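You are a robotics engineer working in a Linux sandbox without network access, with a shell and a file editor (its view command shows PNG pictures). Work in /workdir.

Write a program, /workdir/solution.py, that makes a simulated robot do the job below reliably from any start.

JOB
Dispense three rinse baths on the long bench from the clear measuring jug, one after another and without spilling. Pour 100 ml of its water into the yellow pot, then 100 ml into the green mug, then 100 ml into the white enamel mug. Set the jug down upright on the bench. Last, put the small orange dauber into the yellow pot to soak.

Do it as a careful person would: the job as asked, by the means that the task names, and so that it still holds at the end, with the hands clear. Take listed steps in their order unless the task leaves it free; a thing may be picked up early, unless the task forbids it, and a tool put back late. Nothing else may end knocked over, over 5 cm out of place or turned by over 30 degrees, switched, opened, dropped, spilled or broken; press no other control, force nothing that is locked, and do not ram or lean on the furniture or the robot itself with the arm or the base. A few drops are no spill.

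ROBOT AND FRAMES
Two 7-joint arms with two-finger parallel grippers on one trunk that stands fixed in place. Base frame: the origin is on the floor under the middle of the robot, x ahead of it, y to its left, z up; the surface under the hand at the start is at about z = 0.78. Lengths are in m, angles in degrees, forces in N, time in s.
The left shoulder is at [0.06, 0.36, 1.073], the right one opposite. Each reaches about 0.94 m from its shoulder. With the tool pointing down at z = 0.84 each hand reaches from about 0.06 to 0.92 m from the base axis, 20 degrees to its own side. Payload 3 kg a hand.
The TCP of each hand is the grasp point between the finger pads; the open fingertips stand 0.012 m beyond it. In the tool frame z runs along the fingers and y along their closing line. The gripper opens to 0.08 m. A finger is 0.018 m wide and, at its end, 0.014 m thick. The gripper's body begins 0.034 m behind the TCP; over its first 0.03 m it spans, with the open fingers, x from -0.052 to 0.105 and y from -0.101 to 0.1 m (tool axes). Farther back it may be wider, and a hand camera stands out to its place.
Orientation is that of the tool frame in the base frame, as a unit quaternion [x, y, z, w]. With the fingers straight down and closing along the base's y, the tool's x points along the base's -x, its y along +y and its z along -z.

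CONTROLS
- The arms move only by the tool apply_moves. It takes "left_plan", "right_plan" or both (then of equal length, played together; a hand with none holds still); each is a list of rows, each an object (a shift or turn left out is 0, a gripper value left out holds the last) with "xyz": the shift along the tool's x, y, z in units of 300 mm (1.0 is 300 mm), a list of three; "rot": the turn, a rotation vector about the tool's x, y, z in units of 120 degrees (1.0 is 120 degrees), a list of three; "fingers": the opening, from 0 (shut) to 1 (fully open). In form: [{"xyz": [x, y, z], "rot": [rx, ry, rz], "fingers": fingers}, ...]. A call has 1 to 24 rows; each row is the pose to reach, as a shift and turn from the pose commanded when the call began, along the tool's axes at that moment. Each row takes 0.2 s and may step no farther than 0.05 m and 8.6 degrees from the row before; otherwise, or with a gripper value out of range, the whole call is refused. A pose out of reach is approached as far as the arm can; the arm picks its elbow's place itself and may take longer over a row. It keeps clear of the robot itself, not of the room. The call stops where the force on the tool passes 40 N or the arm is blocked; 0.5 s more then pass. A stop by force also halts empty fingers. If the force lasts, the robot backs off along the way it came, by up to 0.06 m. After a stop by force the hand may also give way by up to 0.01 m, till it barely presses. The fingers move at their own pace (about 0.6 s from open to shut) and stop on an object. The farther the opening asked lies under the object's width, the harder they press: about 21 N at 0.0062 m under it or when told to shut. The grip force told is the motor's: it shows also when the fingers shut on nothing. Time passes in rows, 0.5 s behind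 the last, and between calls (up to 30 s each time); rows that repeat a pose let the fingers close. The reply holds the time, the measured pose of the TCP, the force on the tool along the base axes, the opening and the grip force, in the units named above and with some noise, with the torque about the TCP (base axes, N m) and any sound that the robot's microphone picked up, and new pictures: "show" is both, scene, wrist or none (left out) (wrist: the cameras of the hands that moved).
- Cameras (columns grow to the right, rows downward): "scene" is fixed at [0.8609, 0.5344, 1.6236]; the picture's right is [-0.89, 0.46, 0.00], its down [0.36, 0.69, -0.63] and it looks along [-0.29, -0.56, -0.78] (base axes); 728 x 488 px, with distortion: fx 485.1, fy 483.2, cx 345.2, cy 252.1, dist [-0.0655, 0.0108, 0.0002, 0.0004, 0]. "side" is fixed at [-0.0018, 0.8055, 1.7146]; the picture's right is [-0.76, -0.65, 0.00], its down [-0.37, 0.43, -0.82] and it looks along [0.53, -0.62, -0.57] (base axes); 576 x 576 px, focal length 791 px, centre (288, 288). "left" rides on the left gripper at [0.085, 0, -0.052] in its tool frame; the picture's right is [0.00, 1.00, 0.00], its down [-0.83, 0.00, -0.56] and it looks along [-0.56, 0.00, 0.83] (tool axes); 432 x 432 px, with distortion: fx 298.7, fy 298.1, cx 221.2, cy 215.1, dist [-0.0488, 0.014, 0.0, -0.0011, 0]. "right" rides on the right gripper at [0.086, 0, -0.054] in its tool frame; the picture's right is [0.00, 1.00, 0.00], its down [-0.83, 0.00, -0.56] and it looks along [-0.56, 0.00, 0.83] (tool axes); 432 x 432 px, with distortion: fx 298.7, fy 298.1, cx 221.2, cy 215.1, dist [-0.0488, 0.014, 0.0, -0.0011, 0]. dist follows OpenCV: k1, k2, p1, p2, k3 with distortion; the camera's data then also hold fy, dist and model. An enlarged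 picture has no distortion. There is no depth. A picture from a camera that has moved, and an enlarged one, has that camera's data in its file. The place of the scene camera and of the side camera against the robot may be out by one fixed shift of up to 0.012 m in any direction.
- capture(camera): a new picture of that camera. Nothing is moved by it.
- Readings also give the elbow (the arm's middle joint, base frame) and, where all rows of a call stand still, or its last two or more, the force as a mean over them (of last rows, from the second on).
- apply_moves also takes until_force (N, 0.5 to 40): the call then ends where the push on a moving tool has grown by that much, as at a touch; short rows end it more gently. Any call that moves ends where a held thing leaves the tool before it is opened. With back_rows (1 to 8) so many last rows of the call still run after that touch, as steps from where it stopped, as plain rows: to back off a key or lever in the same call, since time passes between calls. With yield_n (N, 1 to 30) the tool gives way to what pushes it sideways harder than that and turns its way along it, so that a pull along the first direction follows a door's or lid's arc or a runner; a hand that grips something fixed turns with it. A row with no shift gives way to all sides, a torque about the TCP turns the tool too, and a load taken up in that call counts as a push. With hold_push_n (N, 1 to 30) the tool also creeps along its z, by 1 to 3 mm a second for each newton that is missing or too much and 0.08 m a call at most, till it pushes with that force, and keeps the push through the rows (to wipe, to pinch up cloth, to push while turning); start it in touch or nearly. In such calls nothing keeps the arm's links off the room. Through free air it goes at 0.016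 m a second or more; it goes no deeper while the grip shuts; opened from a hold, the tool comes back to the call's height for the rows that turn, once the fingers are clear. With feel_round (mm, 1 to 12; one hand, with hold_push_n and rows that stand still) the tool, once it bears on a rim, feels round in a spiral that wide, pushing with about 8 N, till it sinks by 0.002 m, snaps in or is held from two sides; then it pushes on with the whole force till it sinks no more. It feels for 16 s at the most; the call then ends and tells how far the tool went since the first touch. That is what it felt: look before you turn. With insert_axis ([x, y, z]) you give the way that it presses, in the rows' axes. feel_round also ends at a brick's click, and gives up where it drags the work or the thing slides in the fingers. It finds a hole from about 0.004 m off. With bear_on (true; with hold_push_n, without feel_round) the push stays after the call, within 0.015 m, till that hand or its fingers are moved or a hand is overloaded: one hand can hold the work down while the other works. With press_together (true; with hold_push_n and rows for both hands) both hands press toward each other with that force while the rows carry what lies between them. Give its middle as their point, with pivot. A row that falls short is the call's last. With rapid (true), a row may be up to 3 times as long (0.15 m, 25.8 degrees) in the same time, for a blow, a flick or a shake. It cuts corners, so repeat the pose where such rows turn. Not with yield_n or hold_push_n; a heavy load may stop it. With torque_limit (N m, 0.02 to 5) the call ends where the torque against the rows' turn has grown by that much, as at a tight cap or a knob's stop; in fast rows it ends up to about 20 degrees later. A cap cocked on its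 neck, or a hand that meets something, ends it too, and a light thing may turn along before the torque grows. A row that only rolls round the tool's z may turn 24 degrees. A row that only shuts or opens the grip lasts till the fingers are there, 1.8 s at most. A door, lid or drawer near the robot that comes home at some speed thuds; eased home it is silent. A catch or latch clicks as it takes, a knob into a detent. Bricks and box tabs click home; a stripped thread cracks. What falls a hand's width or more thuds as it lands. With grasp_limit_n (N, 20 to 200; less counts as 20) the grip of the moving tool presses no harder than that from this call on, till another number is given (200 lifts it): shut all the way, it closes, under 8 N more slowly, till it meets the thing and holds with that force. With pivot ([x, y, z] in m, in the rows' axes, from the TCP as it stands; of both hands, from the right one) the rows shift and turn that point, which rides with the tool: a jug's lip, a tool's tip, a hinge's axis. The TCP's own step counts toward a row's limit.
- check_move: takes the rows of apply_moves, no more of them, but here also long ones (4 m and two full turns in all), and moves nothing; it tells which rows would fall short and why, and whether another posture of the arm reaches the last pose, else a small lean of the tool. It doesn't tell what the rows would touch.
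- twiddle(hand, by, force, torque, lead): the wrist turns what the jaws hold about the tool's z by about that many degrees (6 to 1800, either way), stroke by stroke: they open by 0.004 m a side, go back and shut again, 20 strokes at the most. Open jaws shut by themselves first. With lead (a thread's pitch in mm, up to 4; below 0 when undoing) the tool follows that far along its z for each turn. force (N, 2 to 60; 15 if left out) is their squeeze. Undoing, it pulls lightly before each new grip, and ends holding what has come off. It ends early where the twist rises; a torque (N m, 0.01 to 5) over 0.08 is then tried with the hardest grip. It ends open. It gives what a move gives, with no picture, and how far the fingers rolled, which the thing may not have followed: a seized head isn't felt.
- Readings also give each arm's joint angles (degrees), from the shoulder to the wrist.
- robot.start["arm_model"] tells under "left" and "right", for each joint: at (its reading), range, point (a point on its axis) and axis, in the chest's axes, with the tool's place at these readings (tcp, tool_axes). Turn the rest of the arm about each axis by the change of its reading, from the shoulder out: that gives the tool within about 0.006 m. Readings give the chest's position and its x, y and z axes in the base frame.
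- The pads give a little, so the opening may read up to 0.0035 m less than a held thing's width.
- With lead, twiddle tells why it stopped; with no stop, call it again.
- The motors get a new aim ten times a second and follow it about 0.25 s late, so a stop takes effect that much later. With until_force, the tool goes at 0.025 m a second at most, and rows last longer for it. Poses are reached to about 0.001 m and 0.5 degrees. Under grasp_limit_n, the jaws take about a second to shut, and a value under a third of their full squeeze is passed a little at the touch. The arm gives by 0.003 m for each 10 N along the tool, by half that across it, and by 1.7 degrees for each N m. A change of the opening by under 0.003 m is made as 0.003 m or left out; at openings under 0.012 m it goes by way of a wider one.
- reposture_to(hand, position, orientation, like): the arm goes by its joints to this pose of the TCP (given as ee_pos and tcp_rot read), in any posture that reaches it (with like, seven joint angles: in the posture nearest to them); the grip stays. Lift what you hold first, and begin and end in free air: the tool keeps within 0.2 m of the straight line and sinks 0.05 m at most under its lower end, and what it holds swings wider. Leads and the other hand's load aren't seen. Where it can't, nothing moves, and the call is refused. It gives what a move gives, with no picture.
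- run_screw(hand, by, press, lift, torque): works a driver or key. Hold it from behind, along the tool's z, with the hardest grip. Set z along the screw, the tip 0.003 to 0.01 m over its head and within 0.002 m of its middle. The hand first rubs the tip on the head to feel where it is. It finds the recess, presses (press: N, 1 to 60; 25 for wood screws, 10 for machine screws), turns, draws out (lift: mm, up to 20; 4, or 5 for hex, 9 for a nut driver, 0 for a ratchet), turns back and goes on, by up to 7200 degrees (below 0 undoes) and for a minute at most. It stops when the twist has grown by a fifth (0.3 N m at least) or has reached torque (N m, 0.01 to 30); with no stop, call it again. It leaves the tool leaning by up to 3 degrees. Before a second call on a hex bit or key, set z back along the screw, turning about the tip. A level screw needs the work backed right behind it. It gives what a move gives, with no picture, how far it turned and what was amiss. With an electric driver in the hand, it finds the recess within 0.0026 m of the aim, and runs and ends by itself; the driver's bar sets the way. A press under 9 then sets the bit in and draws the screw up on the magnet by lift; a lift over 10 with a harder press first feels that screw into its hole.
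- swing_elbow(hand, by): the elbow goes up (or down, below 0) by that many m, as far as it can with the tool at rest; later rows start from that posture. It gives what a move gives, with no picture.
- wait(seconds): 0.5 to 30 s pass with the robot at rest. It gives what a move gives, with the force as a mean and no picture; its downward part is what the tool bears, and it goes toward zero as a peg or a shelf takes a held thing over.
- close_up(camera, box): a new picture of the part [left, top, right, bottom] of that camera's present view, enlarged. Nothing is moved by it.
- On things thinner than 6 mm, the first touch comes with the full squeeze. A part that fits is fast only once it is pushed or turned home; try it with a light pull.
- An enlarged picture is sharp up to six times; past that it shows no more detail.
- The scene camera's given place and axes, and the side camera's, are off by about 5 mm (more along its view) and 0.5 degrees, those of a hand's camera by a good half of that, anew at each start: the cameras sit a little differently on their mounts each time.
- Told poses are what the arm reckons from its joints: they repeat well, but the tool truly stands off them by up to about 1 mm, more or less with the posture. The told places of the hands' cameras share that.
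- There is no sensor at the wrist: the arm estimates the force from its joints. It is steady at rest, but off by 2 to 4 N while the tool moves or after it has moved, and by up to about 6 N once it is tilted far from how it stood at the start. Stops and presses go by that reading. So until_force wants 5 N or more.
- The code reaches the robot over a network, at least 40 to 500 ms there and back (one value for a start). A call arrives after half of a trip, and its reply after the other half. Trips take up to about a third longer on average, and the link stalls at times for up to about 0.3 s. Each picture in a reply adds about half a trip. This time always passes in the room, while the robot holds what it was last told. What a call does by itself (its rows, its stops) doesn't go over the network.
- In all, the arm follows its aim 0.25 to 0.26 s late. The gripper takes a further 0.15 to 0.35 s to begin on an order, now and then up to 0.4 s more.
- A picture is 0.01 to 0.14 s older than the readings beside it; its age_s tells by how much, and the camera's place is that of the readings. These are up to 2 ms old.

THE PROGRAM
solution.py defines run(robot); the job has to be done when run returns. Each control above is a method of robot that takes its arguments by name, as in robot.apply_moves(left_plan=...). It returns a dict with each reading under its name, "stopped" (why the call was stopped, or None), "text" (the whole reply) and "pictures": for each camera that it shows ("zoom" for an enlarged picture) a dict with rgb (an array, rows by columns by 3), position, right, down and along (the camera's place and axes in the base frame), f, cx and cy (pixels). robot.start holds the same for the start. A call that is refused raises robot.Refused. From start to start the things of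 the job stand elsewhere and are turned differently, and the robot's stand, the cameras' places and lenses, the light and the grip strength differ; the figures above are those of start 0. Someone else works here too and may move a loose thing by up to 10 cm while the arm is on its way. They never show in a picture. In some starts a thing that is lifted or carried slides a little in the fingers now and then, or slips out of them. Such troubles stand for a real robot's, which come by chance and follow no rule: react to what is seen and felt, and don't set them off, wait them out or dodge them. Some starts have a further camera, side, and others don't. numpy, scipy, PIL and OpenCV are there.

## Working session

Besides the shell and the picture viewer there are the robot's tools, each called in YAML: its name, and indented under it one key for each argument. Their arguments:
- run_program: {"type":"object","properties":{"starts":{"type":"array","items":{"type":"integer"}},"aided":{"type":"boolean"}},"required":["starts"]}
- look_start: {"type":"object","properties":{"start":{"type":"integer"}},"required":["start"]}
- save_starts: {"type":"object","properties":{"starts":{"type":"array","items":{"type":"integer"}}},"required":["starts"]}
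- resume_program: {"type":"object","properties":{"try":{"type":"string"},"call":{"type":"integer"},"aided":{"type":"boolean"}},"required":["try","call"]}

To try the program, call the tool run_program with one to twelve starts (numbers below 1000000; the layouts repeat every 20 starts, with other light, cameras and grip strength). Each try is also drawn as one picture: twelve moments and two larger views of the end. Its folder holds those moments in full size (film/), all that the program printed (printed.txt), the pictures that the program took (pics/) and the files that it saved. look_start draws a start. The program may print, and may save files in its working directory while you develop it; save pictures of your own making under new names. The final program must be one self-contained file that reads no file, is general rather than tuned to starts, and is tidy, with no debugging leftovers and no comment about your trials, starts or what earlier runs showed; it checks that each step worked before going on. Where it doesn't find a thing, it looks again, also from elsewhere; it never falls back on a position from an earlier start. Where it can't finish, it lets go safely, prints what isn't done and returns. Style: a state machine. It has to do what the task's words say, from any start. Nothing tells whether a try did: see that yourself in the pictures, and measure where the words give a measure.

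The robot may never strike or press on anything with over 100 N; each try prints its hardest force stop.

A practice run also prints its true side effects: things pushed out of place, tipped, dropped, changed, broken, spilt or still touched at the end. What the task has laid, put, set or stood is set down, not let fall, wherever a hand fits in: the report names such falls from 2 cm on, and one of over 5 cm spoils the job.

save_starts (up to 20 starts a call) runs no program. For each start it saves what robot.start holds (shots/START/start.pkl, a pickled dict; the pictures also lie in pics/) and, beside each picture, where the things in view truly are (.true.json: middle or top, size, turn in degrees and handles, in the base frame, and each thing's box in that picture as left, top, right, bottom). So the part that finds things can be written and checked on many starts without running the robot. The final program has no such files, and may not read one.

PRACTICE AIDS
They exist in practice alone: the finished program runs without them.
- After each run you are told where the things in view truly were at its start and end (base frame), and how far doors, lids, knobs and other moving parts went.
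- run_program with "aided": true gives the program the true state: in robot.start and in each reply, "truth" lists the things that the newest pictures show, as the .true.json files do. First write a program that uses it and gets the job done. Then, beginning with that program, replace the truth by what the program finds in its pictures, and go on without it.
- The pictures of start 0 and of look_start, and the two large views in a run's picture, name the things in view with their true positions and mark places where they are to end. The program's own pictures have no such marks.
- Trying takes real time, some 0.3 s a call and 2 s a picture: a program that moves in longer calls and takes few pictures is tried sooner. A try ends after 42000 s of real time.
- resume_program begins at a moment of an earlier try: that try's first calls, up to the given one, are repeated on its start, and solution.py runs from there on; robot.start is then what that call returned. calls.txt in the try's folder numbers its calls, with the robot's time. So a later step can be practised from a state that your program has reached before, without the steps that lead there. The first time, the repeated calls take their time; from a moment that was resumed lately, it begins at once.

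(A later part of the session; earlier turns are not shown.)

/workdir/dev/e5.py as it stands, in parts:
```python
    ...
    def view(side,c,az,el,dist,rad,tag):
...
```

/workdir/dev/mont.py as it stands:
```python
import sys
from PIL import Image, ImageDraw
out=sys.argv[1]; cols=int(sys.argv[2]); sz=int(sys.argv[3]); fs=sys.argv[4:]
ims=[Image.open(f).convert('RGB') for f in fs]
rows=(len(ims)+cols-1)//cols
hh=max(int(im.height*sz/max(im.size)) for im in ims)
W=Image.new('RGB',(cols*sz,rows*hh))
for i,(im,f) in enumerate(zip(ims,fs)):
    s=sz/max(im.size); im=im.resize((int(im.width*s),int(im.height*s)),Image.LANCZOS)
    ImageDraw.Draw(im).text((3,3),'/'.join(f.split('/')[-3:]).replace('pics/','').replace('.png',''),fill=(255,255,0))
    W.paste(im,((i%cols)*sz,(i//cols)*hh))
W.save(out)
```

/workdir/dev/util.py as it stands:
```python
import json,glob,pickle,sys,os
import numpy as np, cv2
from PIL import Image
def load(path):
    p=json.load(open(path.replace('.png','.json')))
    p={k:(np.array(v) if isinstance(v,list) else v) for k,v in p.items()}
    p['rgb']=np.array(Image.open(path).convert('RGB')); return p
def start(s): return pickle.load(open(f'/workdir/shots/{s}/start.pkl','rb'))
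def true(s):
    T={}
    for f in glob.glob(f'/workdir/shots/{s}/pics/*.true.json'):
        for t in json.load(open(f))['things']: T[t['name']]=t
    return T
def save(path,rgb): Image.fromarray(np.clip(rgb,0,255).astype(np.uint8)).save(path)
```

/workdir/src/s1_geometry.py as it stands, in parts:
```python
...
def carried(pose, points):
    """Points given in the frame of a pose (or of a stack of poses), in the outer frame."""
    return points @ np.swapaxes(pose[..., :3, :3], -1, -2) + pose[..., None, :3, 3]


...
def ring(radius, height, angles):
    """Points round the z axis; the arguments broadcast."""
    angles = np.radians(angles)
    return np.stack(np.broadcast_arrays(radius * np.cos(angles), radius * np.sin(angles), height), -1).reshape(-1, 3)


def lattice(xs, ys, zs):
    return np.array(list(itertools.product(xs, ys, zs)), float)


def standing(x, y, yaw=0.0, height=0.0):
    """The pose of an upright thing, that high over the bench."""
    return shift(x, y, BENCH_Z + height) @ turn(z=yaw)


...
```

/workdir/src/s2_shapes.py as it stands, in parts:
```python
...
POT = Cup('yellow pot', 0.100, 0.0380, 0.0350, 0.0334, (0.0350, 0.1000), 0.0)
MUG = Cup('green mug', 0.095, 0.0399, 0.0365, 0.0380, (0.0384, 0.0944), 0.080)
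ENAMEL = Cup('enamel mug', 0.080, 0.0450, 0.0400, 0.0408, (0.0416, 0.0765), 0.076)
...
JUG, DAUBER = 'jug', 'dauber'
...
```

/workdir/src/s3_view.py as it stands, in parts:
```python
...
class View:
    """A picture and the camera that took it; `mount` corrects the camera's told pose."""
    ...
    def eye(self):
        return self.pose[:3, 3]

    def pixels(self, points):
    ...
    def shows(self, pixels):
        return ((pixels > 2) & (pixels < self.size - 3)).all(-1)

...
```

View /workdir/dev/m.png

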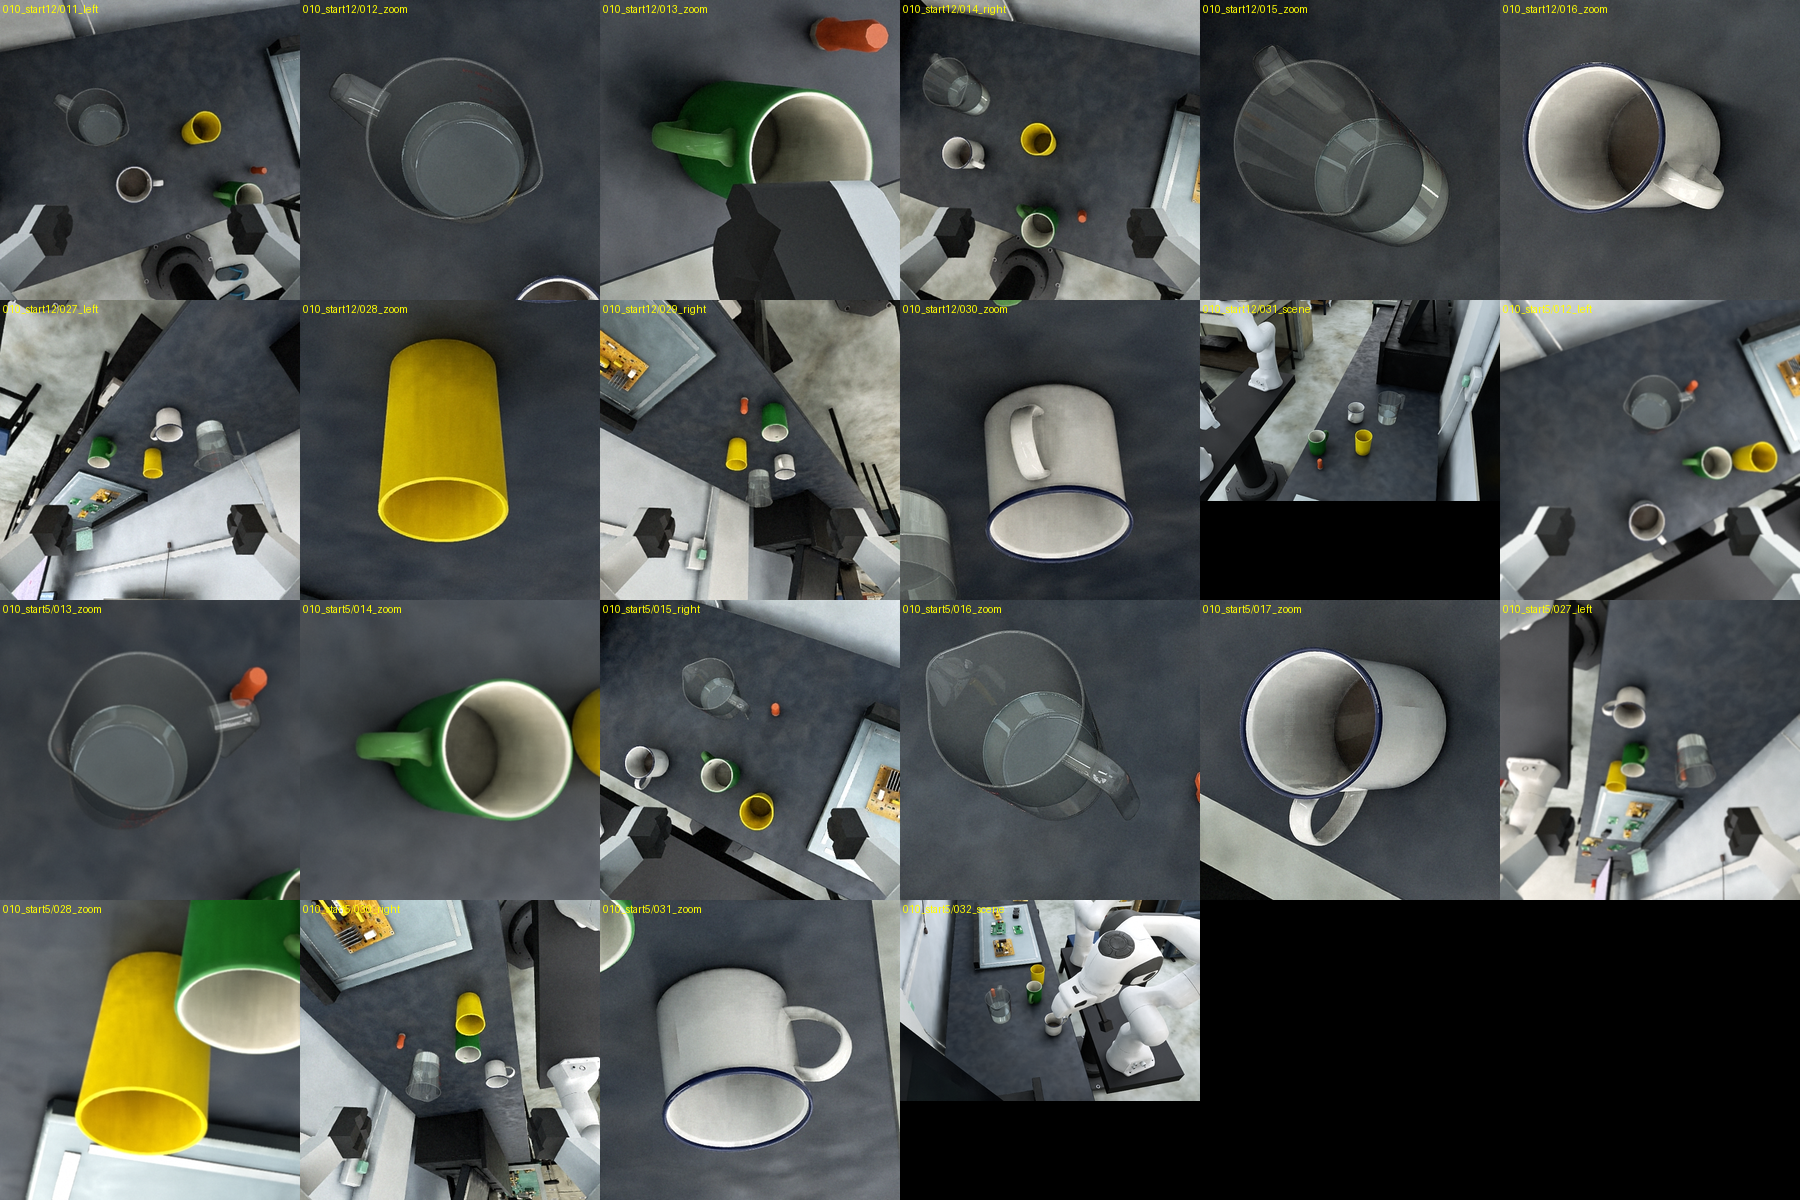

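run_program:
  starts: [20,21,22,23,24,26,27,28,29]
  aided: true

```text
start 20: the program ran to its end; ended at 43 s after 25 calls; force stops 0; side effects: none; picture: runs/011_start20/film.png
truly, at the start (base frame, m): measuring jug middle [0.768, 0.113, 0.852], turned -80.0 degrees; yellow pot middle [0.719, -0.147, 0.83], turned 74.0 degrees; mug middle [0.507, 0.027, 0.827], turned -19.0 degrees; enamel mug middle [0.572, 0.166, 0.82], turned 1.0 degrees; long bench top top [0.66, 0.05, 0.78], turned -180.0 degrees; mask dauber middle [0.639, -0.093, 0.807], turned -153.0 degrees; power board middle [0.74, -0.48, 0.813], turned -87.0 degrees
truly, at the end (base frame, m): measuring jug middle [0.768, 0.113, 0.852], turned -80.0 degrees; yellow pot middle [0.719, -0.147, 0.83], turned 74.0 degrees; mug middle [0.507, 0.027, 0.827], turned -19.0 degrees; enamel mug middle [0.572, 0.166, 0.82], turned 1.0 degrees; long bench top top [0.66, 0.05, 0.78], turned -180.0 degrees; mask dauber middle [0.639, -0.093, 0.807], turned -153.0 degrees
edge 0.4600000000000003
left (np.int64(0), np.True_) 0.01 [0.77206786]
[  26.3  -10.3   -8.2  117.8    8.1   33.4 -181.6]
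right (np.int64(0), np.True_) 0.01 [0.85122537]
[  16.6  -10.1    0.9  117.6   11.1   33.9 -183.7]
left (np.int64(0), np.False_) 0.01 [0.37129437]
[ -7.  -42.3 -10.7 131.6   9.9  84.7 -73.1]
right (np.int64(0), np.False_) 0.01 [0.36301054]
[-16.4 -41.5  -4.5 131.4  14.4  86.  -77.8]

start 21: the program ran to its end; ended at 45 s after 25 calls; force stops 0; side effects: none; picture: runs/011_start21/film.png
truly, at the start (base frame, m): measuring jug middle [0.738, 0.084, 0.852], turned -1.0 degrees; yellow pot middle [0.484, -0.199, 0.83], turned -54.0 degrees; mug middle [0.667, -0.092, 0.827], turned 124.0 degrees; enamel mug middle [0.554, 0.148, 0.82], turned -51.0 degrees; long bench top top [0.56, -0.05, 0.78], turned 180.0 degrees; mask dauber middle [0.472, -0.102, 0.807], turned 120.0 degrees; power board middle [0.64, -0.58, 0.813], turned -87.0 degrees
truly, at the end (base frame, m): measuring jug middle [0.738, 0.084, 0.852], turned -1.0 degrees; yellow pot middle [0.484, -0.199, 0.83], turned -54.0 degrees; mug middle [0.667, -0.092, 0.827], turned 124.0 degrees; enamel mug middle [0.554, 0.148, 0.82], turned -51.0 degrees; long bench top top [0.56, -0.05, 0.78], turned 180.0 degrees; mask dauber middle [0.472, -0.102, 0.807], turned 120.0 degrees
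edge 0.3640000000000002
left (np.int64(0), np.True_) 0.01 [0.68097008]
[  40.8  -27.8  -18.   133.5   -5.8   33.4 -171.9]
right (np.int64(0), np.True_) 0.01 [0.61443808]
[  39.2  -27.5  -16.6  133.4   -4.    33.5 -172.9]
left (np.int64(0), np.False_) 0.01 [0.34182723]
[ -1.1 -43.8 -13.7 131.7   5.9  87.7 -77.2]
right (np.int64(0), np.False_) 0.01 [0.34203392]
[ -3.6 -43.2 -12.  131.4   7.1  88.2 -78.6]

start 22: the program ran to its end; ended at 41 s after 25 calls; force stops 0; side effects: none; picture: runs/011_start22/film.png
truly, at the start (base frame, m): measuring jug middle [0.83, -0.099, 0.852], turned -13.0 degrees; yellow pot middle [0.582, -0.29, 0.83], turned -175.0 degrees; mug middle [0.694, 0.084, 0.827], turned -3.0 degrees; enamel mug middle [0.511, 0.07, 0.82], turned -64.0 degrees; long bench top top [0.66, 0.0, 0.78], turned 180.0 degrees; mask dauber middle [0.577, -0.098, 0.807], turned -80.0 degrees
truly, at the end (base frame, m): measuring jug middle [0.83, -0.099, 0.852], turned -13.0 degrees; yellow pot middle [0.582, -0.29, 0.83], turned -175.0 degrees; mug middle [0.694, 0.084, 0.827], turned -3.0 degrees; enamel mug middle [0.511, 0.07, 0.82], turned -64.0 degrees; long bench top top [0.66, 0.0, 0.78], turned 180.0 degrees; mask dauber middle [0.577, -0.098, 0.807], turned -80.0 degrees
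edge 0.4600000000000003
left (np.int64(0), np.True_) 0.02 [0.8569592]
[  16.3  -10.1    1.2  117.7   11.5   33.7 -184. ]
right (np.int64(0), np.True_) 0.01 [0.74488826]
[  31.5  -10.4  -13.1  117.7    6.2   33.4 -180.2]
left (np.int64(0), np.False_) 0.01 [0.36284541]
[-16.7 -41.1  -4.5 131.1  14.7  86.3 -78.1]
right (np.int64(0), np.False_) 0.01 [0.37563225]
[ -2.9 -42.9 -13.3 131.6   8.   84.4 -70.9]

start 23: the program ran to its end; ended at 38 s after 25 calls; force stops 0; side effects: none; picture: runs/011_start23/film.png
truly, at the start (base frame, m): measuring jug middle [0.724, 0.238, 0.852], turned 15.0 degrees; yellow pot middle [0.68, -0.04, 0.83], turned -2.0 degrees; mug middle [0.45, -0.107, 0.827], turned 166.0 degrees; enamel mug middle [0.463, 0.24, 0.82], turned -141.0 degrees; long bench top top [0.61, 0.05, 0.78], turned -180.0 degrees; mask dauber middle [0.723, 0.054, 0.807], turned -32.0 degrees
truly, at the end (base frame, m): measuring jug middle [0.724, 0.238, 0.852], turned 15.0 degrees; yellow pot middle [0.68, -0.04, 0.83], turned -2.0 degrees; mug middle [0.45, -0.107, 0.827], turned 166.0 degrees; enamel mug middle [0.463, 0.24, 0.82], turned -141.0 degrees; long bench top top [0.61, 0.05, 0.78], turned -180.0 degrees; mask dauber middle [0.723, 0.054, 0.807], turned -32.0 degrees
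edge 0.41600000000000026
left (np.int64(0), np.True_) 0.02 [0.66430436]
[  36.1  -18.2  -15.7  125.4    1.    32.9 -176.5]
right (np.int64(0), np.True_) 0.01 [0.74028007]
[  33.7  -18.1  -13.5  125.6    2.8   32.5 -178. ]
left (np.int64(0), np.False_) 0.01 [0.35943157]
[ -3.6 -42.9 -12.5 131.6   7.8  86.2 -74.5]
right (np.int64(0), np.False_) 0.01 [0.35832478]
[ -4.7 -42.7 -11.8 131.5   8.2  86.2 -75.2]

start 24: the program ran to its end; ended at 46 s after 25 calls; force stops 0; side effects: none; picture: runs/011_start24/film.png
truly, at the start (base frame, m): measuring jug middle [0.798, -0.02, 0.852], turned -10.0 degrees; yellow pot middle [0.666, -0.167, 0.83], turned 103.0 degrees; mug middle [0.507, 0.031, 0.827], turned -15.0 degrees; enamel mug middle [0.685, 0.198, 0.82], turned 176.0 degrees; long bench top top [0.66, 0.0, 0.78], turned 180.0 degrees; mask dauber middle [0.57, -0.172, 0.807], turned 146.0 degrees
truly, at the end (base frame, m): measuring jug middle [0.798, -0.02, 0.852], turned -10.0 degrees; yellow pot middle [0.666, -0.167, 0.83], turned 103.0 degrees; mug middle [0.507, 0.031, 0.827], turned -15.0 degrees; enamel mug middle [0.685, 0.198, 0.82], turned 176.0 degrees; long bench top top [0.66, 0.0, 0.78], turned 180.0 degrees; mask dauber middle [0.57, -0.172, 0.807], turned 146.0 degrees
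edge 0.4600000000000003
left (np.int64(0), np.True_) 0.01 [0.84441403]
[  17.3  -10.2    0.3  117.8   11.    33.6 -183.4]
right (np.int64(0), np.True_) 0.01 [0.74194863]
[  32.7  -10.4  -14.2  117.7    6.2   33.4 -180.2]
left (np.int64(0), np.False_) 0.01 [0.3636051]
[-15.8 -41.5  -5.1 131.4  14.3  85.8 -77.7]
right (np.int64(0), np.False_) 0.01 [0.37628754]
[ -2.2 -42.9 -13.8 131.5   7.6  84.5 -70.6]

start 26: the program ran to its end; ended at 38 s after 25 calls; force stops 0; side effects: none; picture: runs/011_start26/film.png
truly, at the start (base frame, m): measuring jug middle [0.75, 0.101, 0.852], turned 151.0 degrees; yellow pot middle [0.623, -0.196, 0.83], turned 120.0 degrees; mug middle [0.499, -0.037, 0.827], turned 87.0 degrees; enamel mug middle [0.539, 0.184, 0.82], turned 35.0 degrees; long bench top top [0.66, 0.0, 0.78], turned 180.0 degrees; mask dauber middle [0.633, -0.039, 0.807], turned -9.0 degrees
truly, at the end (base frame, m): measuring jug middle [0.75, 0.101, 0.852], turned 151.0 degrees; yellow pot middle [0.623, -0.196, 0.83], turned 120.0 degrees; mug middle [0.499, -0.037, 0.827], turned 87.0 degrees; enamel mug middle [0.539, 0.184, 0.82], turned 35.0 degrees; long bench top top [0.66, 0.0, 0.78], turned 180.0 degrees; mask dauber middle [0.633, -0.039, 0.807], turned -9.0 degrees
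edge 0.4600000000000003
left (np.int64(0), np.True_) 0.01 [0.79685573]
[  22.9  -10.2   -5.1  117.8    9.4   33.5 -182.5]
right (np.int64(0), np.True_) 0.01 [0.79598055]
[  25.2  -10.2   -7.1  117.8    8.6   33.4 -181.8]
left (np.int64(0), np.False_) 0.01 [0.36866214]
[-10.8 -41.9  -8.3 131.5  11.9  85.3 -75.1]
right (np.int64(0), np.False_) 0.01 [0.3702937]
[ -9.2 -42.3  -9.2 131.7  11.1  84.9 -74.1]

start 27: the program ran to its end; ended at 43 s after 25 calls; force stops 0; side effects: none; picture: runs/011_start27/film.png
truly, at the start (base frame, m): measuring jug middle [0.78, -0.026, 0.852], turned -138.0 degrees; yellow pot middle [0.569, -0.182, 0.83], turned -106.0 degrees; mug middle [0.568, 0.027, 0.827], turned 68.0 degrees; enamel mug middle [0.58, 0.207, 0.82], turned -76.0 degrees; long bench top top [0.66, 0.05, 0.78], turned -180.0 degrees; mask dauber middle [0.622, -0.078, 0.807], turned -51.0 degrees; power board middle [0.74, -0.48, 0.813], turned -87.0 degrees
truly, at the end (base frame, m): measuring jug middle [0.78, -0.026, 0.852], turned -138.0 degrees; yellow pot middle [0.569, -0.182, 0.83], turned -106.0 degrees; mug middle [0.568, 0.027, 0.827], turned 68.0 degrees; enamel mug middle [0.58, 0.207, 0.82], turned -76.0 degrees; long bench top top [0.66, 0.05, 0.78], turned -180.0 degrees; mask dauber middle [0.622, -0.078, 0.807], turned -51.0 degrees
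edge 0.4600000000000003
left (np.int64(0), np.True_) 0.02 [0.80026133]
[  26.2  -10.2   -8.2  117.7    8.8   33.5 -182.3]
right (np.int64(0), np.True_) 0.01 [0.78081928]
[  22.7  -10.1   -4.7  117.8    9.2   33.5 -181.9]
left (np.int64(0), np.False_) 0.01 [0.37147944]
[ -7.2 -42.4 -10.6 131.6  10.1  84.8 -73. ]
right (np.int64(0), np.False_) 0.02 [0.36826903]
[-11.2 -42.   -8.1 131.7  12.1  85.1 -75.3]

start 28: the program ran to its end; ended at 46 s after 25 calls; force stops 0; side effects: none; picture: runs/011_start28/film.png
truly, at the start (base frame, m): measuring jug middle [0.817, 0.266, 0.852], turned 68.0 degrees; yellow pot middle [0.656, -0.202, 0.83], turned -12.0 degrees; mug middle [0.833, 0.066, 0.827], turned -56.0 degrees; enamel mug middle [0.567, 0.212, 0.82], turned 147.0 degrees; long bench top top [0.66, 0.05, 0.78], turned 180.0 degrees; mask dauber middle [0.703, -0.053, 0.807], turned 158.0 degrees
truly, at the end (base frame, m): measuring jug middle [0.817, 0.266, 0.852], turned 68.0 degrees; yellow pot middle [0.656, -0.202, 0.83], turned -12.0 degrees; mug middle [0.833, 0.066, 0.827], turned -56.0 degrees; enamel mug middle [0.567, 0.212, 0.82], turned 147.0 degrees; long bench top top [0.66, 0.05, 0.78], turned 180.0 degrees; mask dauber middle [0.703, -0.053, 0.807], turned 158.0 degrees
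edge 0.4600000000000003
left (np.int64(0), np.True_) 0.02 [0.78405667]
[  22.2  -10.3   -4.4  118.     9.4   33.3 -182.5]
right (np.int64(0), np.True_) 0.01 [0.79624348]
[  24.9  -10.1   -6.9  117.6    8.9   33.6 -182.1]
left (np.int64(0), np.False_) 0.01 [0.36777874]
[-11.6 -41.7  -7.7 131.4  12.2  85.4 -75.3]
right (np.int64(0), np.False_) 0.01 [0.36989]
[ -9.3 -41.7  -9.3 131.1  11.3  85.4 -74.6]

start 29: the program ran to its end; ended at 41 s after 25 calls; force stops 0; side effects: none; picture: runs/011_start29/film.png
truly, at the start (base frame, m): measuring jug middle [0.812, 0.105, 0.852], turned 33.0 degrees; yellow pot middle [0.758, -0.224, 0.83], turned -48.0 degrees; mug middle [0.51, -0.069, 0.827], turned 174.0 degrees; enamel mug middle [0.55, 0.208, 0.82], turned -127.0 degrees; long bench top top [0.66, 0.05, 0.78], turned 180.0 degrees; mask dauber middle [0.836, -0.105, 0.807], turned -155.0 degrees
truly, at the end (base frame, m): measuring jug middle [0.812, 0.105, 0.852], turned 33.0 degrees; yellow pot middle [0.758, -0.224, 0.83], turned -48.0 degrees; mug middle [0.51, -0.069, 0.827], turned 174.0 degrees; enamel mug middle [0.55, 0.208, 0.82], turned -127.0 degrees; long bench top top [0.66, 0.05, 0.78], turned 180.0 degrees; mask dauber middle [0.836, -0.105, 0.807], turned -155.0 degrees
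edge 0.4480000000000003
left (np.int64(0), np.True_) 0.01 [0.76852051]
[  30.   -12.4  -11.3  120.     6.3   33.  -180.4]
right (np.int64(0), np.True_) 0.01 [0.76758849]
[  30.8  -12.3  -12.   119.8    6.3   33.4 -180.5]
left (np.int64(0), np.False_) 0.01 [0.36940813]
[ -5.3 -42.6 -11.8 131.5   8.9  85.2 -72.9]
right (np.int64(0), np.False_) 0.02 [0.3697499]
[ -4.6 -42.6 -12.2 131.5   8.8  85.1 -72.8]
```

run_program:
  starts: [30,31,33,34,35,36,37,38,39]
  aided: true

```text
start 30: the program ran to its end; ended at 46 s after 25 calls; force stops 0; side effects: none; picture: runs/012_start30/film.png
truly, at the start (base frame, m): measuring jug middle [0.764, 0.107, 0.852], turned -74.0 degrees; yellow pot middle [0.67, -0.162, 0.83], turned -45.0 degrees; mug middle [0.605, 0.012, 0.827], turned -6.0 degrees; enamel mug middle [0.502, 0.179, 0.82], turned -8.0 degrees; long bench top top [0.66, 0.05, 0.78], turned -180.0 degrees; mask dauber middle [0.632, -0.073, 0.807], turned 47.0 degrees
truly, at the end (base frame, m): measuring jug middle [0.764, 0.107, 0.852], turned -74.0 degrees; yellow pot middle [0.67, -0.162, 0.83], turned -45.0 degrees; mug middle [0.605, 0.012, 0.827], turned -6.0 degrees; enamel mug middle [0.502, 0.179, 0.82], turned -8.0 degrees; long bench top top [0.66, 0.05, 0.78], turned -180.0 degrees; mask dauber middle [0.632, -0.073, 0.807], turned 47.0 degrees
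edge 0.4520000000000003
left (np.int64(0), np.True_) 0.02 [0.77759805]
[  24.   -11.6   -5.7  119.5    8.8   32.8 -182.1]
right (np.int64(0), np.True_) 0.02 [0.77030332]
[  30.4  -11.7  -11.8  119.2    5.8   33.4 -179.8]
left (np.int64(0), np.False_) 0.01 [0.36632925]
[-11.  -41.8  -8.1 131.4  11.8  85.6 -75.7]
right (np.int64(0), np.False_) 0.02 [0.37146725]
[ -4.4 -42.8 -12.4 131.6   8.6  84.8 -72.4]

start 31: the program ran to its end; ended at 47 s after 25 calls; force stops 0; side effects: none; picture: runs/012_start31/film.png
truly, at the start (base frame, m): measuring jug middle [0.832, -0.061, 0.852], turned 68.0 degrees; yellow pot middle [0.595, -0.242, 0.83], turned -31.0 degrees; mug middle [0.517, 0.078, 0.827], turned 113.0 degrees; enamel mug middle [0.536, 0.232, 0.82], turned 171.0 degrees; long bench top top [0.66, 0.05, 0.78], turned -180.0 degrees; mask dauber middle [0.695, -0.128, 0.807], turned 157.0 degrees
truly, at the end (base frame, m): measuring jug middle [0.832, -0.061, 0.852], turned 68.0 degrees; yellow pot middle [0.595, -0.242, 0.83], turned -31.0 degrees; mug middle [0.517, 0.078, 0.827], turned 113.0 degrees; enamel mug middle [0.536, 0.232, 0.82], turned 171.0 degrees; long bench top top [0.66, 0.05, 0.78], turned -180.0 degrees; mask dauber middle [0.695, -0.128, 0.807], turned 157.0 degrees
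edge 0.4520000000000003
left (np.int64(0), np.True_) 0.01 [0.7838546]
[  30.9  -11.6  -12.2  119.     6.2   33.5 -180.5]
right (np.int64(0), np.True_) 0.01 [0.72699771]
[  33.3  -11.9  -14.4  119.4    5.1   32.9 -179.4]
left (np.int64(0), np.False_) 0.02 [0.37147927]
[ -4.2 -42.4 -12.5 131.3   8.6  85.2 -72.3]
right (np.int64(0), np.False_) 0.01 [0.37293275]
[ -2.4 -43.1 -13.4 131.8   7.4  84.4 -71.1]

start 33: the program ran to its end; ended at 43 s after 25 calls; force stops 0; side effects: none; picture: runs/012_start33/film.png
truly, at the start (base frame, m): measuring jug middle [0.802, 0.116, 0.852], turned 104.0 degrees; yellow pot middle [0.824, -0.217, 0.83], turned -103.0 degrees; mug middle [0.513, -0.03, 0.827], turned -105.0 degrees; enamel mug middle [0.5, 0.193, 0.82], turned 100.0 degrees; long bench top top [0.66, 0.05, 0.78], turned -180.0 degrees; mask dauber middle [0.619, -0.05, 0.807], turned 92.0 degrees
truly, at the end (base frame, m): measuring jug middle [0.802, 0.116, 0.852], turned 104.0 degrees; yellow pot middle [0.824, -0.217, 0.83], turned -103.0 degrees; mug middle [0.513, -0.03, 0.827], turned -105.0 degrees; enamel mug middle [0.5, 0.193, 0.82], turned 100.0 degrees; long bench top top [0.66, 0.05, 0.78], turned -180.0 degrees; mask dauber middle [0.619, -0.05, 0.807], turned 92.0 degrees
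edge 0.4560000000000003
left (np.int64(0), np.True_) 0.01 [0.80690484]
[  24.9  -10.9   -6.8  118.5    8.6   33.4 -181.6]
right (np.int64(0), np.True_) 0.02 [0.77792938]
[  30.1  -11.   -11.7  118.6    7.3   33.  -181.1]
left (np.int64(0), np.False_) 0.02 [0.36887587]
[ -9.5 -42.   -9.  131.4  11.   85.2 -74.6]
right (np.int64(0), np.False_) 0.02 [0.37291118]
[ -4.5 -42.7 -12.2 131.6   8.6  84.7 -72.2]

start 34: the program ran to its end; ended at 49 s after 25 calls; force stops 0; side effects: none; picture: runs/012_start34/film.png
truly, at the start (base frame, m): measuring jug middle [0.781, 0.196, 0.852], turned -137.0 degrees; yellow pot middle [0.626, -0.167, 0.83], turned 130.0 degrees; mug middle [0.681, -0.029, 0.827], turned -1.0 degrees; enamel mug middle [0.572, 0.168, 0.82], turned 30.0 degrees; long bench top top [0.66, 0.05, 0.78], turned -180.0 degrees; mask dauber middle [0.767, -0.153, 0.807], turned -161.0 degrees
truly, at the end (base frame, m): measuring jug middle [0.781, 0.196, 0.852], turned -137.0 degrees; yellow pot middle [0.626, -0.167, 0.83], turned 130.0 degrees; mug middle [0.681, -0.029, 0.827], turned -1.0 degrees; enamel mug middle [0.572, 0.168, 0.82], turned 30.0 degrees; long bench top top [0.66, 0.05, 0.78], turned -180.0 degrees; mask dauber middle [0.767, -0.153, 0.807], turned -161.0 degrees
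edge 0.4600000000000003
left (np.int64(0), np.True_) 0.01 [0.81500709]
[  19.9  -10.2   -2.2  117.8    9.7   33.5 -182.4]
right (np.int64(0), np.True_) 0.01 [0.80190119]
[  23.   -10.1   -5.1  117.8    9.7   33.5 -182.8]
left (np.int64(0), np.False_) 0.01 [0.36572559]
[-13.5 -41.6  -6.5 131.4  13.1  85.6 -76.3]
right (np.int64(0), np.False_) 0.01 [0.36849093]
[-10.7 -41.8  -8.4 131.5  11.8  85.3 -75.3]

start 35: the program ran to its end; ended at 42 s after 25 calls; force stops 0; side effects: none; picture: runs/012_start35/film.png
truly, at the start (base frame, m): measuring jug middle [0.823, 0.101, 0.852], turned -179.0 degrees; yellow pot middle [0.529, -0.218, 0.83], turned -105.0 degrees; mug middle [0.561, -0.006, 0.827], turned 129.0 degrees; enamel mug middle [0.507, 0.206, 0.82], turned 34.0 degrees; long bench top top [0.66, 0.05, 0.78], turned -180.0 degrees; mask dauber middle [0.819, -0.093, 0.807], turned 5.0 degrees
truly, at the end (base frame, m): measuring jug middle [0.823, 0.101, 0.852], turned -179.0 degrees; yellow pot middle [0.529, -0.218, 0.83], turned -105.0 degrees; mug middle [0.561, -0.006, 0.827], turned 129.0 degrees; enamel mug middle [0.507, 0.206, 0.82], turned 34.0 degrees; long bench top top [0.66, 0.05, 0.78], turned -180.0 degrees; mask dauber middle [0.819, -0.093, 0.807], turned 5.0 degrees
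edge 0.4680000000000003
left (np.int64(0), np.True_) 0.01 [0.79040539]
[  28.3   -8.8  -10.3  116.2    7.9   33.6 -181.3]
right (np.int64(0), np.True_) 0.02 [0.84112163]
[  15.8   -8.8    1.5  116.2   11.4   33.9 -184.1]
left (np.int64(0), np.False_) 0.01 [0.37653784]
[ -4.7 -42.6 -12.2 131.6   8.8  84.3 -71.2]
right (np.int64(0), np.False_) 0.01 [0.36494049]
[-16.1 -41.2  -4.9 131.2  14.4  85.8 -77. ]

start 36: the program ran to its end; ended at 43 s after 25 calls; force stops 0; side effects: none; picture: runs/012_start36/film.png
truly, at the start (base frame, m): measuring jug middle [0.839, 0.174, 0.852], turned 55.0 degrees; yellow pot middle [0.599, -0.106, 0.83], turned -72.0 degrees; mug middle [0.813, -0.03, 0.827], turned -17.0 degrees; enamel mug middle [0.59, 0.182, 0.82], turned 100.0 degrees; long bench top top [0.66, 0.05, 0.78], turned 180.0 degrees; mask dauber middle [0.682, 0.043, 0.807], turned -89.0 degrees; power board middle [0.74, -0.48, 0.813], turned -87.0 degrees
truly, at the end (base frame, m): measuring jug middle [0.839, 0.174, 0.852], turned 55.0 degrees; yellow pot middle [0.599, -0.106, 0.83], turned -72.0 degrees; mug middle [0.813, -0.03, 0.827], turned -17.0 degrees; enamel mug middle [0.59, 0.182, 0.82], turned 100.0 degrees; long bench top top [0.66, 0.05, 0.78], turned 180.0 degrees; mask dauber middle [0.682, 0.043, 0.807], turned -89.0 degrees
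edge 0.4520000000000003
left (np.int64(0), np.True_) 0.01 [0.78003162]
[  28.9  -11.8  -10.4  119.4    7.1   32.9 -181.1]
right (np.int64(0), np.True_) 0.02 [0.77382843]
[  27.3  -11.6   -8.8  119.1    7.6   33.5 -181.4]
left (np.int64(0), np.False_) 0.01 [0.37017548]
[ -5.9 -42.6 -11.4 131.6   9.2  85.  -73.2]
right (np.int64(0), np.False_) 0.01 [0.36877587]
[ -6.9 -42.4 -10.7 131.6   9.9  85.1 -73.8]

start 37: the program ran to its end; ended at 41 s after 25 calls; force stops 0; side effects: none; picture: runs/012_start37/film.png
truly, at the start (base frame, m): measuring jug middle [0.756, 0.165, 0.852], turned -71.0 degrees; yellow pot middle [0.511, -0.288, 0.83], turned -49.0 degrees; mug middle [0.667, -0.035, 0.827], turned -9.0 degrees; enamel mug middle [0.51, 0.146, 0.82], turned 172.0 degrees; long bench top top [0.61, 0.0, 0.78], turned -180.0 degrees; mask dauber middle [0.597, -0.185, 0.807], turned 41.0 degrees; power board middle [0.69, -0.53, 0.813], turned -87.0 degrees
truly, at the end (base frame, m): measuring jug middle [0.756, 0.165, 0.852], turned -71.0 degrees; yellow pot middle [0.511, -0.288, 0.83], turned -49.0 degrees; mug middle [0.667, -0.035, 0.827], turned -9.0 degrees; enamel mug middle [0.51, 0.146, 0.82], turned 172.0 degrees; long bench top top [0.61, 0.0, 0.78], turned -180.0 degrees; mask dauber middle [0.597, -0.185, 0.807], turned 41.0 degrees
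edge 0.40800000000000025
left (np.int64(0), np.True_) 0.01 [0.70100961]
[ 3.660e+01 -1.970e+01 -1.590e+01  1.268e+02  1.000e-01  3.260e+01
 -1.758e+02]
right (np.int64(0), np.True_) 0.01 [0.68806691]
[  34.   -19.5  -13.5  126.8    2.3   32.7 -177.6]
left (np.int64(0), np.False_) 0.01 [0.35658362]
[ -2.6 -43.  -13.  131.5   7.2  86.5 -74.5]
right (np.int64(0), np.False_) 0.01 [0.35564711]
[ -6.4 -42.7 -10.6 131.6   8.9  86.6 -76.6]

start 38: the program ran to its end; ended at 40 s after 25 calls; force stops 0; side effects: none; picture: runs/012_start38/film.png
truly, at the start (base frame, m): measuring jug middle [0.726, 0.109, 0.852], turned -66.0 degrees; yellow pot middle [0.629, -0.126, 0.83], turned -75.0 degrees; mug middle [0.522, 0.004, 0.827], turned 122.0 degrees; enamel mug middle [0.565, 0.156, 0.82], turned -100.0 degrees; long bench top top [0.61, 0.05, 0.78], turned -180.0 degrees; mask dauber middle [0.552, -0.103, 0.807], turned 70.0 degrees
truly, at the end (base frame, m): measuring jug middle [0.726, 0.109, 0.852], turned -66.0 degrees; yellow pot middle [0.629, -0.126, 0.83], turned -75.0 degrees; mug middle [0.522, 0.004, 0.827], turned 122.0 degrees; enamel mug middle [0.565, 0.156, 0.82], turned -100.0 degrees; long bench top top [0.61, 0.05, 0.78], turned -180.0 degrees; mask dauber middle [0.552, -0.103, 0.807], turned 70.0 degrees
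edge 0.41600000000000026
left (np.int64(0), np.True_) 0.01 [0.71980155]
[  33.2  -17.9  -13.   125.3    2.7   32.8 -177.7]
right (np.int64(0), np.True_) 0.01 [0.77661006]
[  27.   -17.6   -7.4  125.3    6.1   32.9 -180. ]
left (np.int64(0), np.False_) 0.01 [0.35861552]
[ -6.2 -42.5 -10.8 131.5   9.1  86.4 -75.9]
right (np.int64(0), np.False_) 0.02 [0.3553336]
[-11.5 -42.1  -7.4 131.5  11.5  86.8 -78.3]

start 39: the program ran to its end; ended at 40 s after 25 calls; force stops 0; side effects: none; picture: runs/012_start39/film.png
truly, at the start (base frame, m): measuring jug middle [0.784, 0.116, 0.852], turned 160.0 degrees; yellow pot middle [0.664, -0.205, 0.83], turned -41.0 degrees; mug middle [0.518, 0.053, 0.827], turned -39.0 degrees; enamel mug middle [0.557, 0.216, 0.82], turned -130.0 degrees; long bench top top [0.66, 0.05, 0.78], turned -180.0 degrees; mask dauber middle [0.764, -0.055, 0.807], turned 51.0 degrees
truly, at the end (base frame, m): measuring jug middle [0.784, 0.116, 0.852], turned 160.0 degrees; yellow pot middle [0.664, -0.205, 0.83], turned -41.0 degrees; mug middle [0.518, 0.053, 0.827], turned -39.0 degrees; enamel mug middle [0.557, 0.216, 0.82], turned -130.0 degrees; long bench top top [0.66, 0.05, 0.78], turned -180.0 degrees; mask dauber middle [0.764, -0.055, 0.807], turned 51.0 degrees
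edge 0.4600000000000003
left (np.int64(0), np.True_) 0.01 [0.81550355]
[  22.7  -10.2   -4.9  117.8    9.4   33.6 -182.6]
right (np.int64(0), np.True_) 0.01 [0.78834336]
[  29.5  -10.4  -11.2  117.8    7.2   33.3 -181. ]
left (np.int64(0), np.False_) 0.01 [0.36866534]
[-11.1 -41.8  -8.  131.4  12.   85.4 -75.1]
right (np.int64(0), np.False_) 0.02 [0.3738803]
[ -4.6 -42.5 -12.3 131.5   8.9  84.8 -71.9]
```

```bash
cd /workdir; ls runs; ls runs/011_start20 runs/011_start20/pics
```

```text
002_start0
003_start0
004_start0
005_start0
006_start0
007_start0
008_start12
009_start12
009_start5
010_start12
010_start5
011_start20
011_start21
011_start22
011_start23
011_start24
011_start26
011_start27
011_start28
011_start29
012_start30
012_start31
012_start33
012_start34
012_start35
012_start36
012_start37
012_start38
012_start39
runs/011_start20:
calls.txt
film
film.png
pics
printed.txt
solution.py

runs/011_start20/pics:
000_left.json
000_left.png
000_right.json
000_right.png
000_scene.json
000_scene.png
000_side.json
000_side.png
011_left.json
011_left.png
012_zoom.json
012_zoom.png
013_zoom.json
013_zoom.png
014_right.json
014_right.png
015_zoom.json
015_zoom.png
016_zoom.json
016_zoom.png
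027_left.json
027_left.png
028_zoom.json
028_zoom.png
029_right.json
029_right.png
030_zoom.json
030_zoom.png
031_scene.json
031_scene.png
```

```bash
cd /workdir; cat > dev/data.py <<'E'
import sys; sys.path[:0]=['/workdir/src','/workdir/dev']
from util import *
from s2_shapes import *
def runs(): return sorted([d for d in glob.glob('/workdir/runs/01[012]_start*')],key=lambda d:int(d.split('start')[-1])%20)
def pics(d): return [(os.path.basename(f)[4:-4],load(f)) for f in sorted(glob.glob(d+'/pics/*.png'))]
def places(T):
    out={}
    for key,n,off,flip in ((POT,'yellow pot',0,0),(MUG,'mug',0.019,0),(ENAMEL,'enamel mug',0.016,0),(JUG,'measuring jug',0.0137,180),(DAUBER,'mask dauber',0,0)):
        if n not in T: continue
        t=T[n]; a=np.radians(t['yaw']); c=np.array(t['centre'][:2])-off*np.array([np.cos(a),np.sin(a)]); out[key]=standing(*c,t['yaw']+flip)
    return out
def tile(ims,cols):
    h=max(i.shape[0] for i in ims); w=max(i.shape[1] for i in ims); rows=(len(ims)+cols-1)//cols
    W=np.zeros((rows*h,cols*w,3),np.uint8)
    for k,i in enumerate(ims): W[k//cols*h:k//cols*h+i.shape[0],k%cols*w:k%cols*w+i.shape[1]]=i
    return W
def overlay(view,pts,scale=1.0,col=(0,255,0),gain=1.3,im=None):
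    if im is None: im=cv2.resize(np.clip(view.rgb*gain,0,255).astype(np.uint8),None,fx=scale,fy=scale,interpolation=cv2.INTER_CUBIC)
    for u in view.pixels(pts):
        if abs(u).max()<3000: cv2.circle(im,(int(((u[0]+0.5)*scale-0.5)*16),int(((u[1]+.5)*scale-.5)*16)),13,col,-1,cv2.LINE_AA,4)
    return im
E
cat > dev/t_col.py <<'E'
from data import *
from s3_view import *
S={k:[] for k in ('pot in','pot rim','mug out','mug in','enamel in','enamel bead','dauber','bench','water','pcb')}
for d in runs():
    P=pics(d); pl=places(true(int(d.split('start')[-1])%20))
    for n,p in [x for x in P[4:] if x[0] in('left','right')][:2]:
        v=View(p,np.eye(4)); hsv=cv2.cvtColor(cv2.GaussianBlur(v.rgb,(0,0),0.7).astype(np.float32),cv2.COLOR_RGB2HSV); a=np.arange(0,360,20)
        for k,th,pts in (('pot in',POT,ring(0.02,0.1,a)),('pot rim',POT,ring(0.034,0.1,a)),('mug out',MUG,lattice([0.05,0.06],[0],[0.085])),('mug in',MUG,ring(0.032,0.095,a)),('enamel in',ENAMEL,ring(0.036,0.08,a)),('enamel bead',ENAMEL,ring(0.043,0.079,a)),('dauber',DAUBER,ring(0.002,0.04,a)),('bench',JUG,ring(0.13,0,a)),('water',JUG,ring(0.02,0.04,a))):
            uv=v.pixels(carried(pl[th],pts))
            if v.shows(uv).all(): S[k].append(np.median(hsv[uv[:,1].round().astype(int),uv[:,0].round().astype(int)],0))
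for k,x in S.items():
    if x: print(k,[np.round(np.percentile(np.array(x)[:,i],[0,10,50,90,100]),2).tolist() for i in range(3)])
E
cd dev; python3 t_col.py | sed 's/0000[0-9]*//g; s/9999[0-9]*/9/g'; cd ..; python3 dev/mont.py dev/m.png 6 300 $(for d in runs/011_start2{0,1,3,4,8} runs/012_start3{0,1,4,5,6,7,8}; do ls $d/pics/*_left.png | sed -n 2p; ls $d/pics/*_right.png | sed -n 2p; done)
```

```text
pot in [[41.97, 42.98, 45.09, 47.85, 49.61], [0.92, 0.96, 0.99, 0.99, 1.0], [45.0, 58.0, 97.75, 142.3, 158.5]]
pot rim [[48.51, 50.01, 52.81, 55.36, 56.71], [0.81, 0.85, 0.89, 0.93, 0.95], [70.0, 153.0, 184.75, 215.0, 249.5]]
mug out [[100.36, 105.39, 113.89, 124.02, 198.57], [0.09, 0.36, 0.43, 0.48, 0.51], [30.5, 101.4, 125.0, 152.7, 167.0]]
mug in [[39.81, 50.76, 69.27, 114.4, 145.23], [0.07, 0.08, 0.12, 0.17, 0.2], [48.5, 74.65, 141.5, 177.35, 201.5]]
enamel in [[22.3, 37.66, 73.75, 176.86, 225.0], [0.02, 0.04, 0.07, 0.13, 0.19], [70.0, 100.6, 139.5, 172.5, 193.5]]
enamel bead [[44.32, 118.8, 214.02, 235.07, 262.0], [0.03, 0.04, 0.09, 0.21, 0.24], [68.5, 75.2, 108.5, 152.1, 211.0]]
dauber [[15.12, 15.97, 16.88, 18.57, 19.63], [0.53, 0.61, 0.66, 0.8, 0.85], [113.0, 148.3, 207.0, 237.7, 255.0]]
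bench [[197.5, 201.41, 206.71, 216.19, 229.09], [0.06, 0.11, 0.17, 0.24, 0.31], [56.0, 58.5, 69.75, 86.5, 95.5]]
water [[137.5, 175.18, 192.33, 202.04, 216.0], [0.04, 0.08, 0.12, 0.2, 0.25], [74.0, 85.35, 97.25, 117.15, 125.0]]
```

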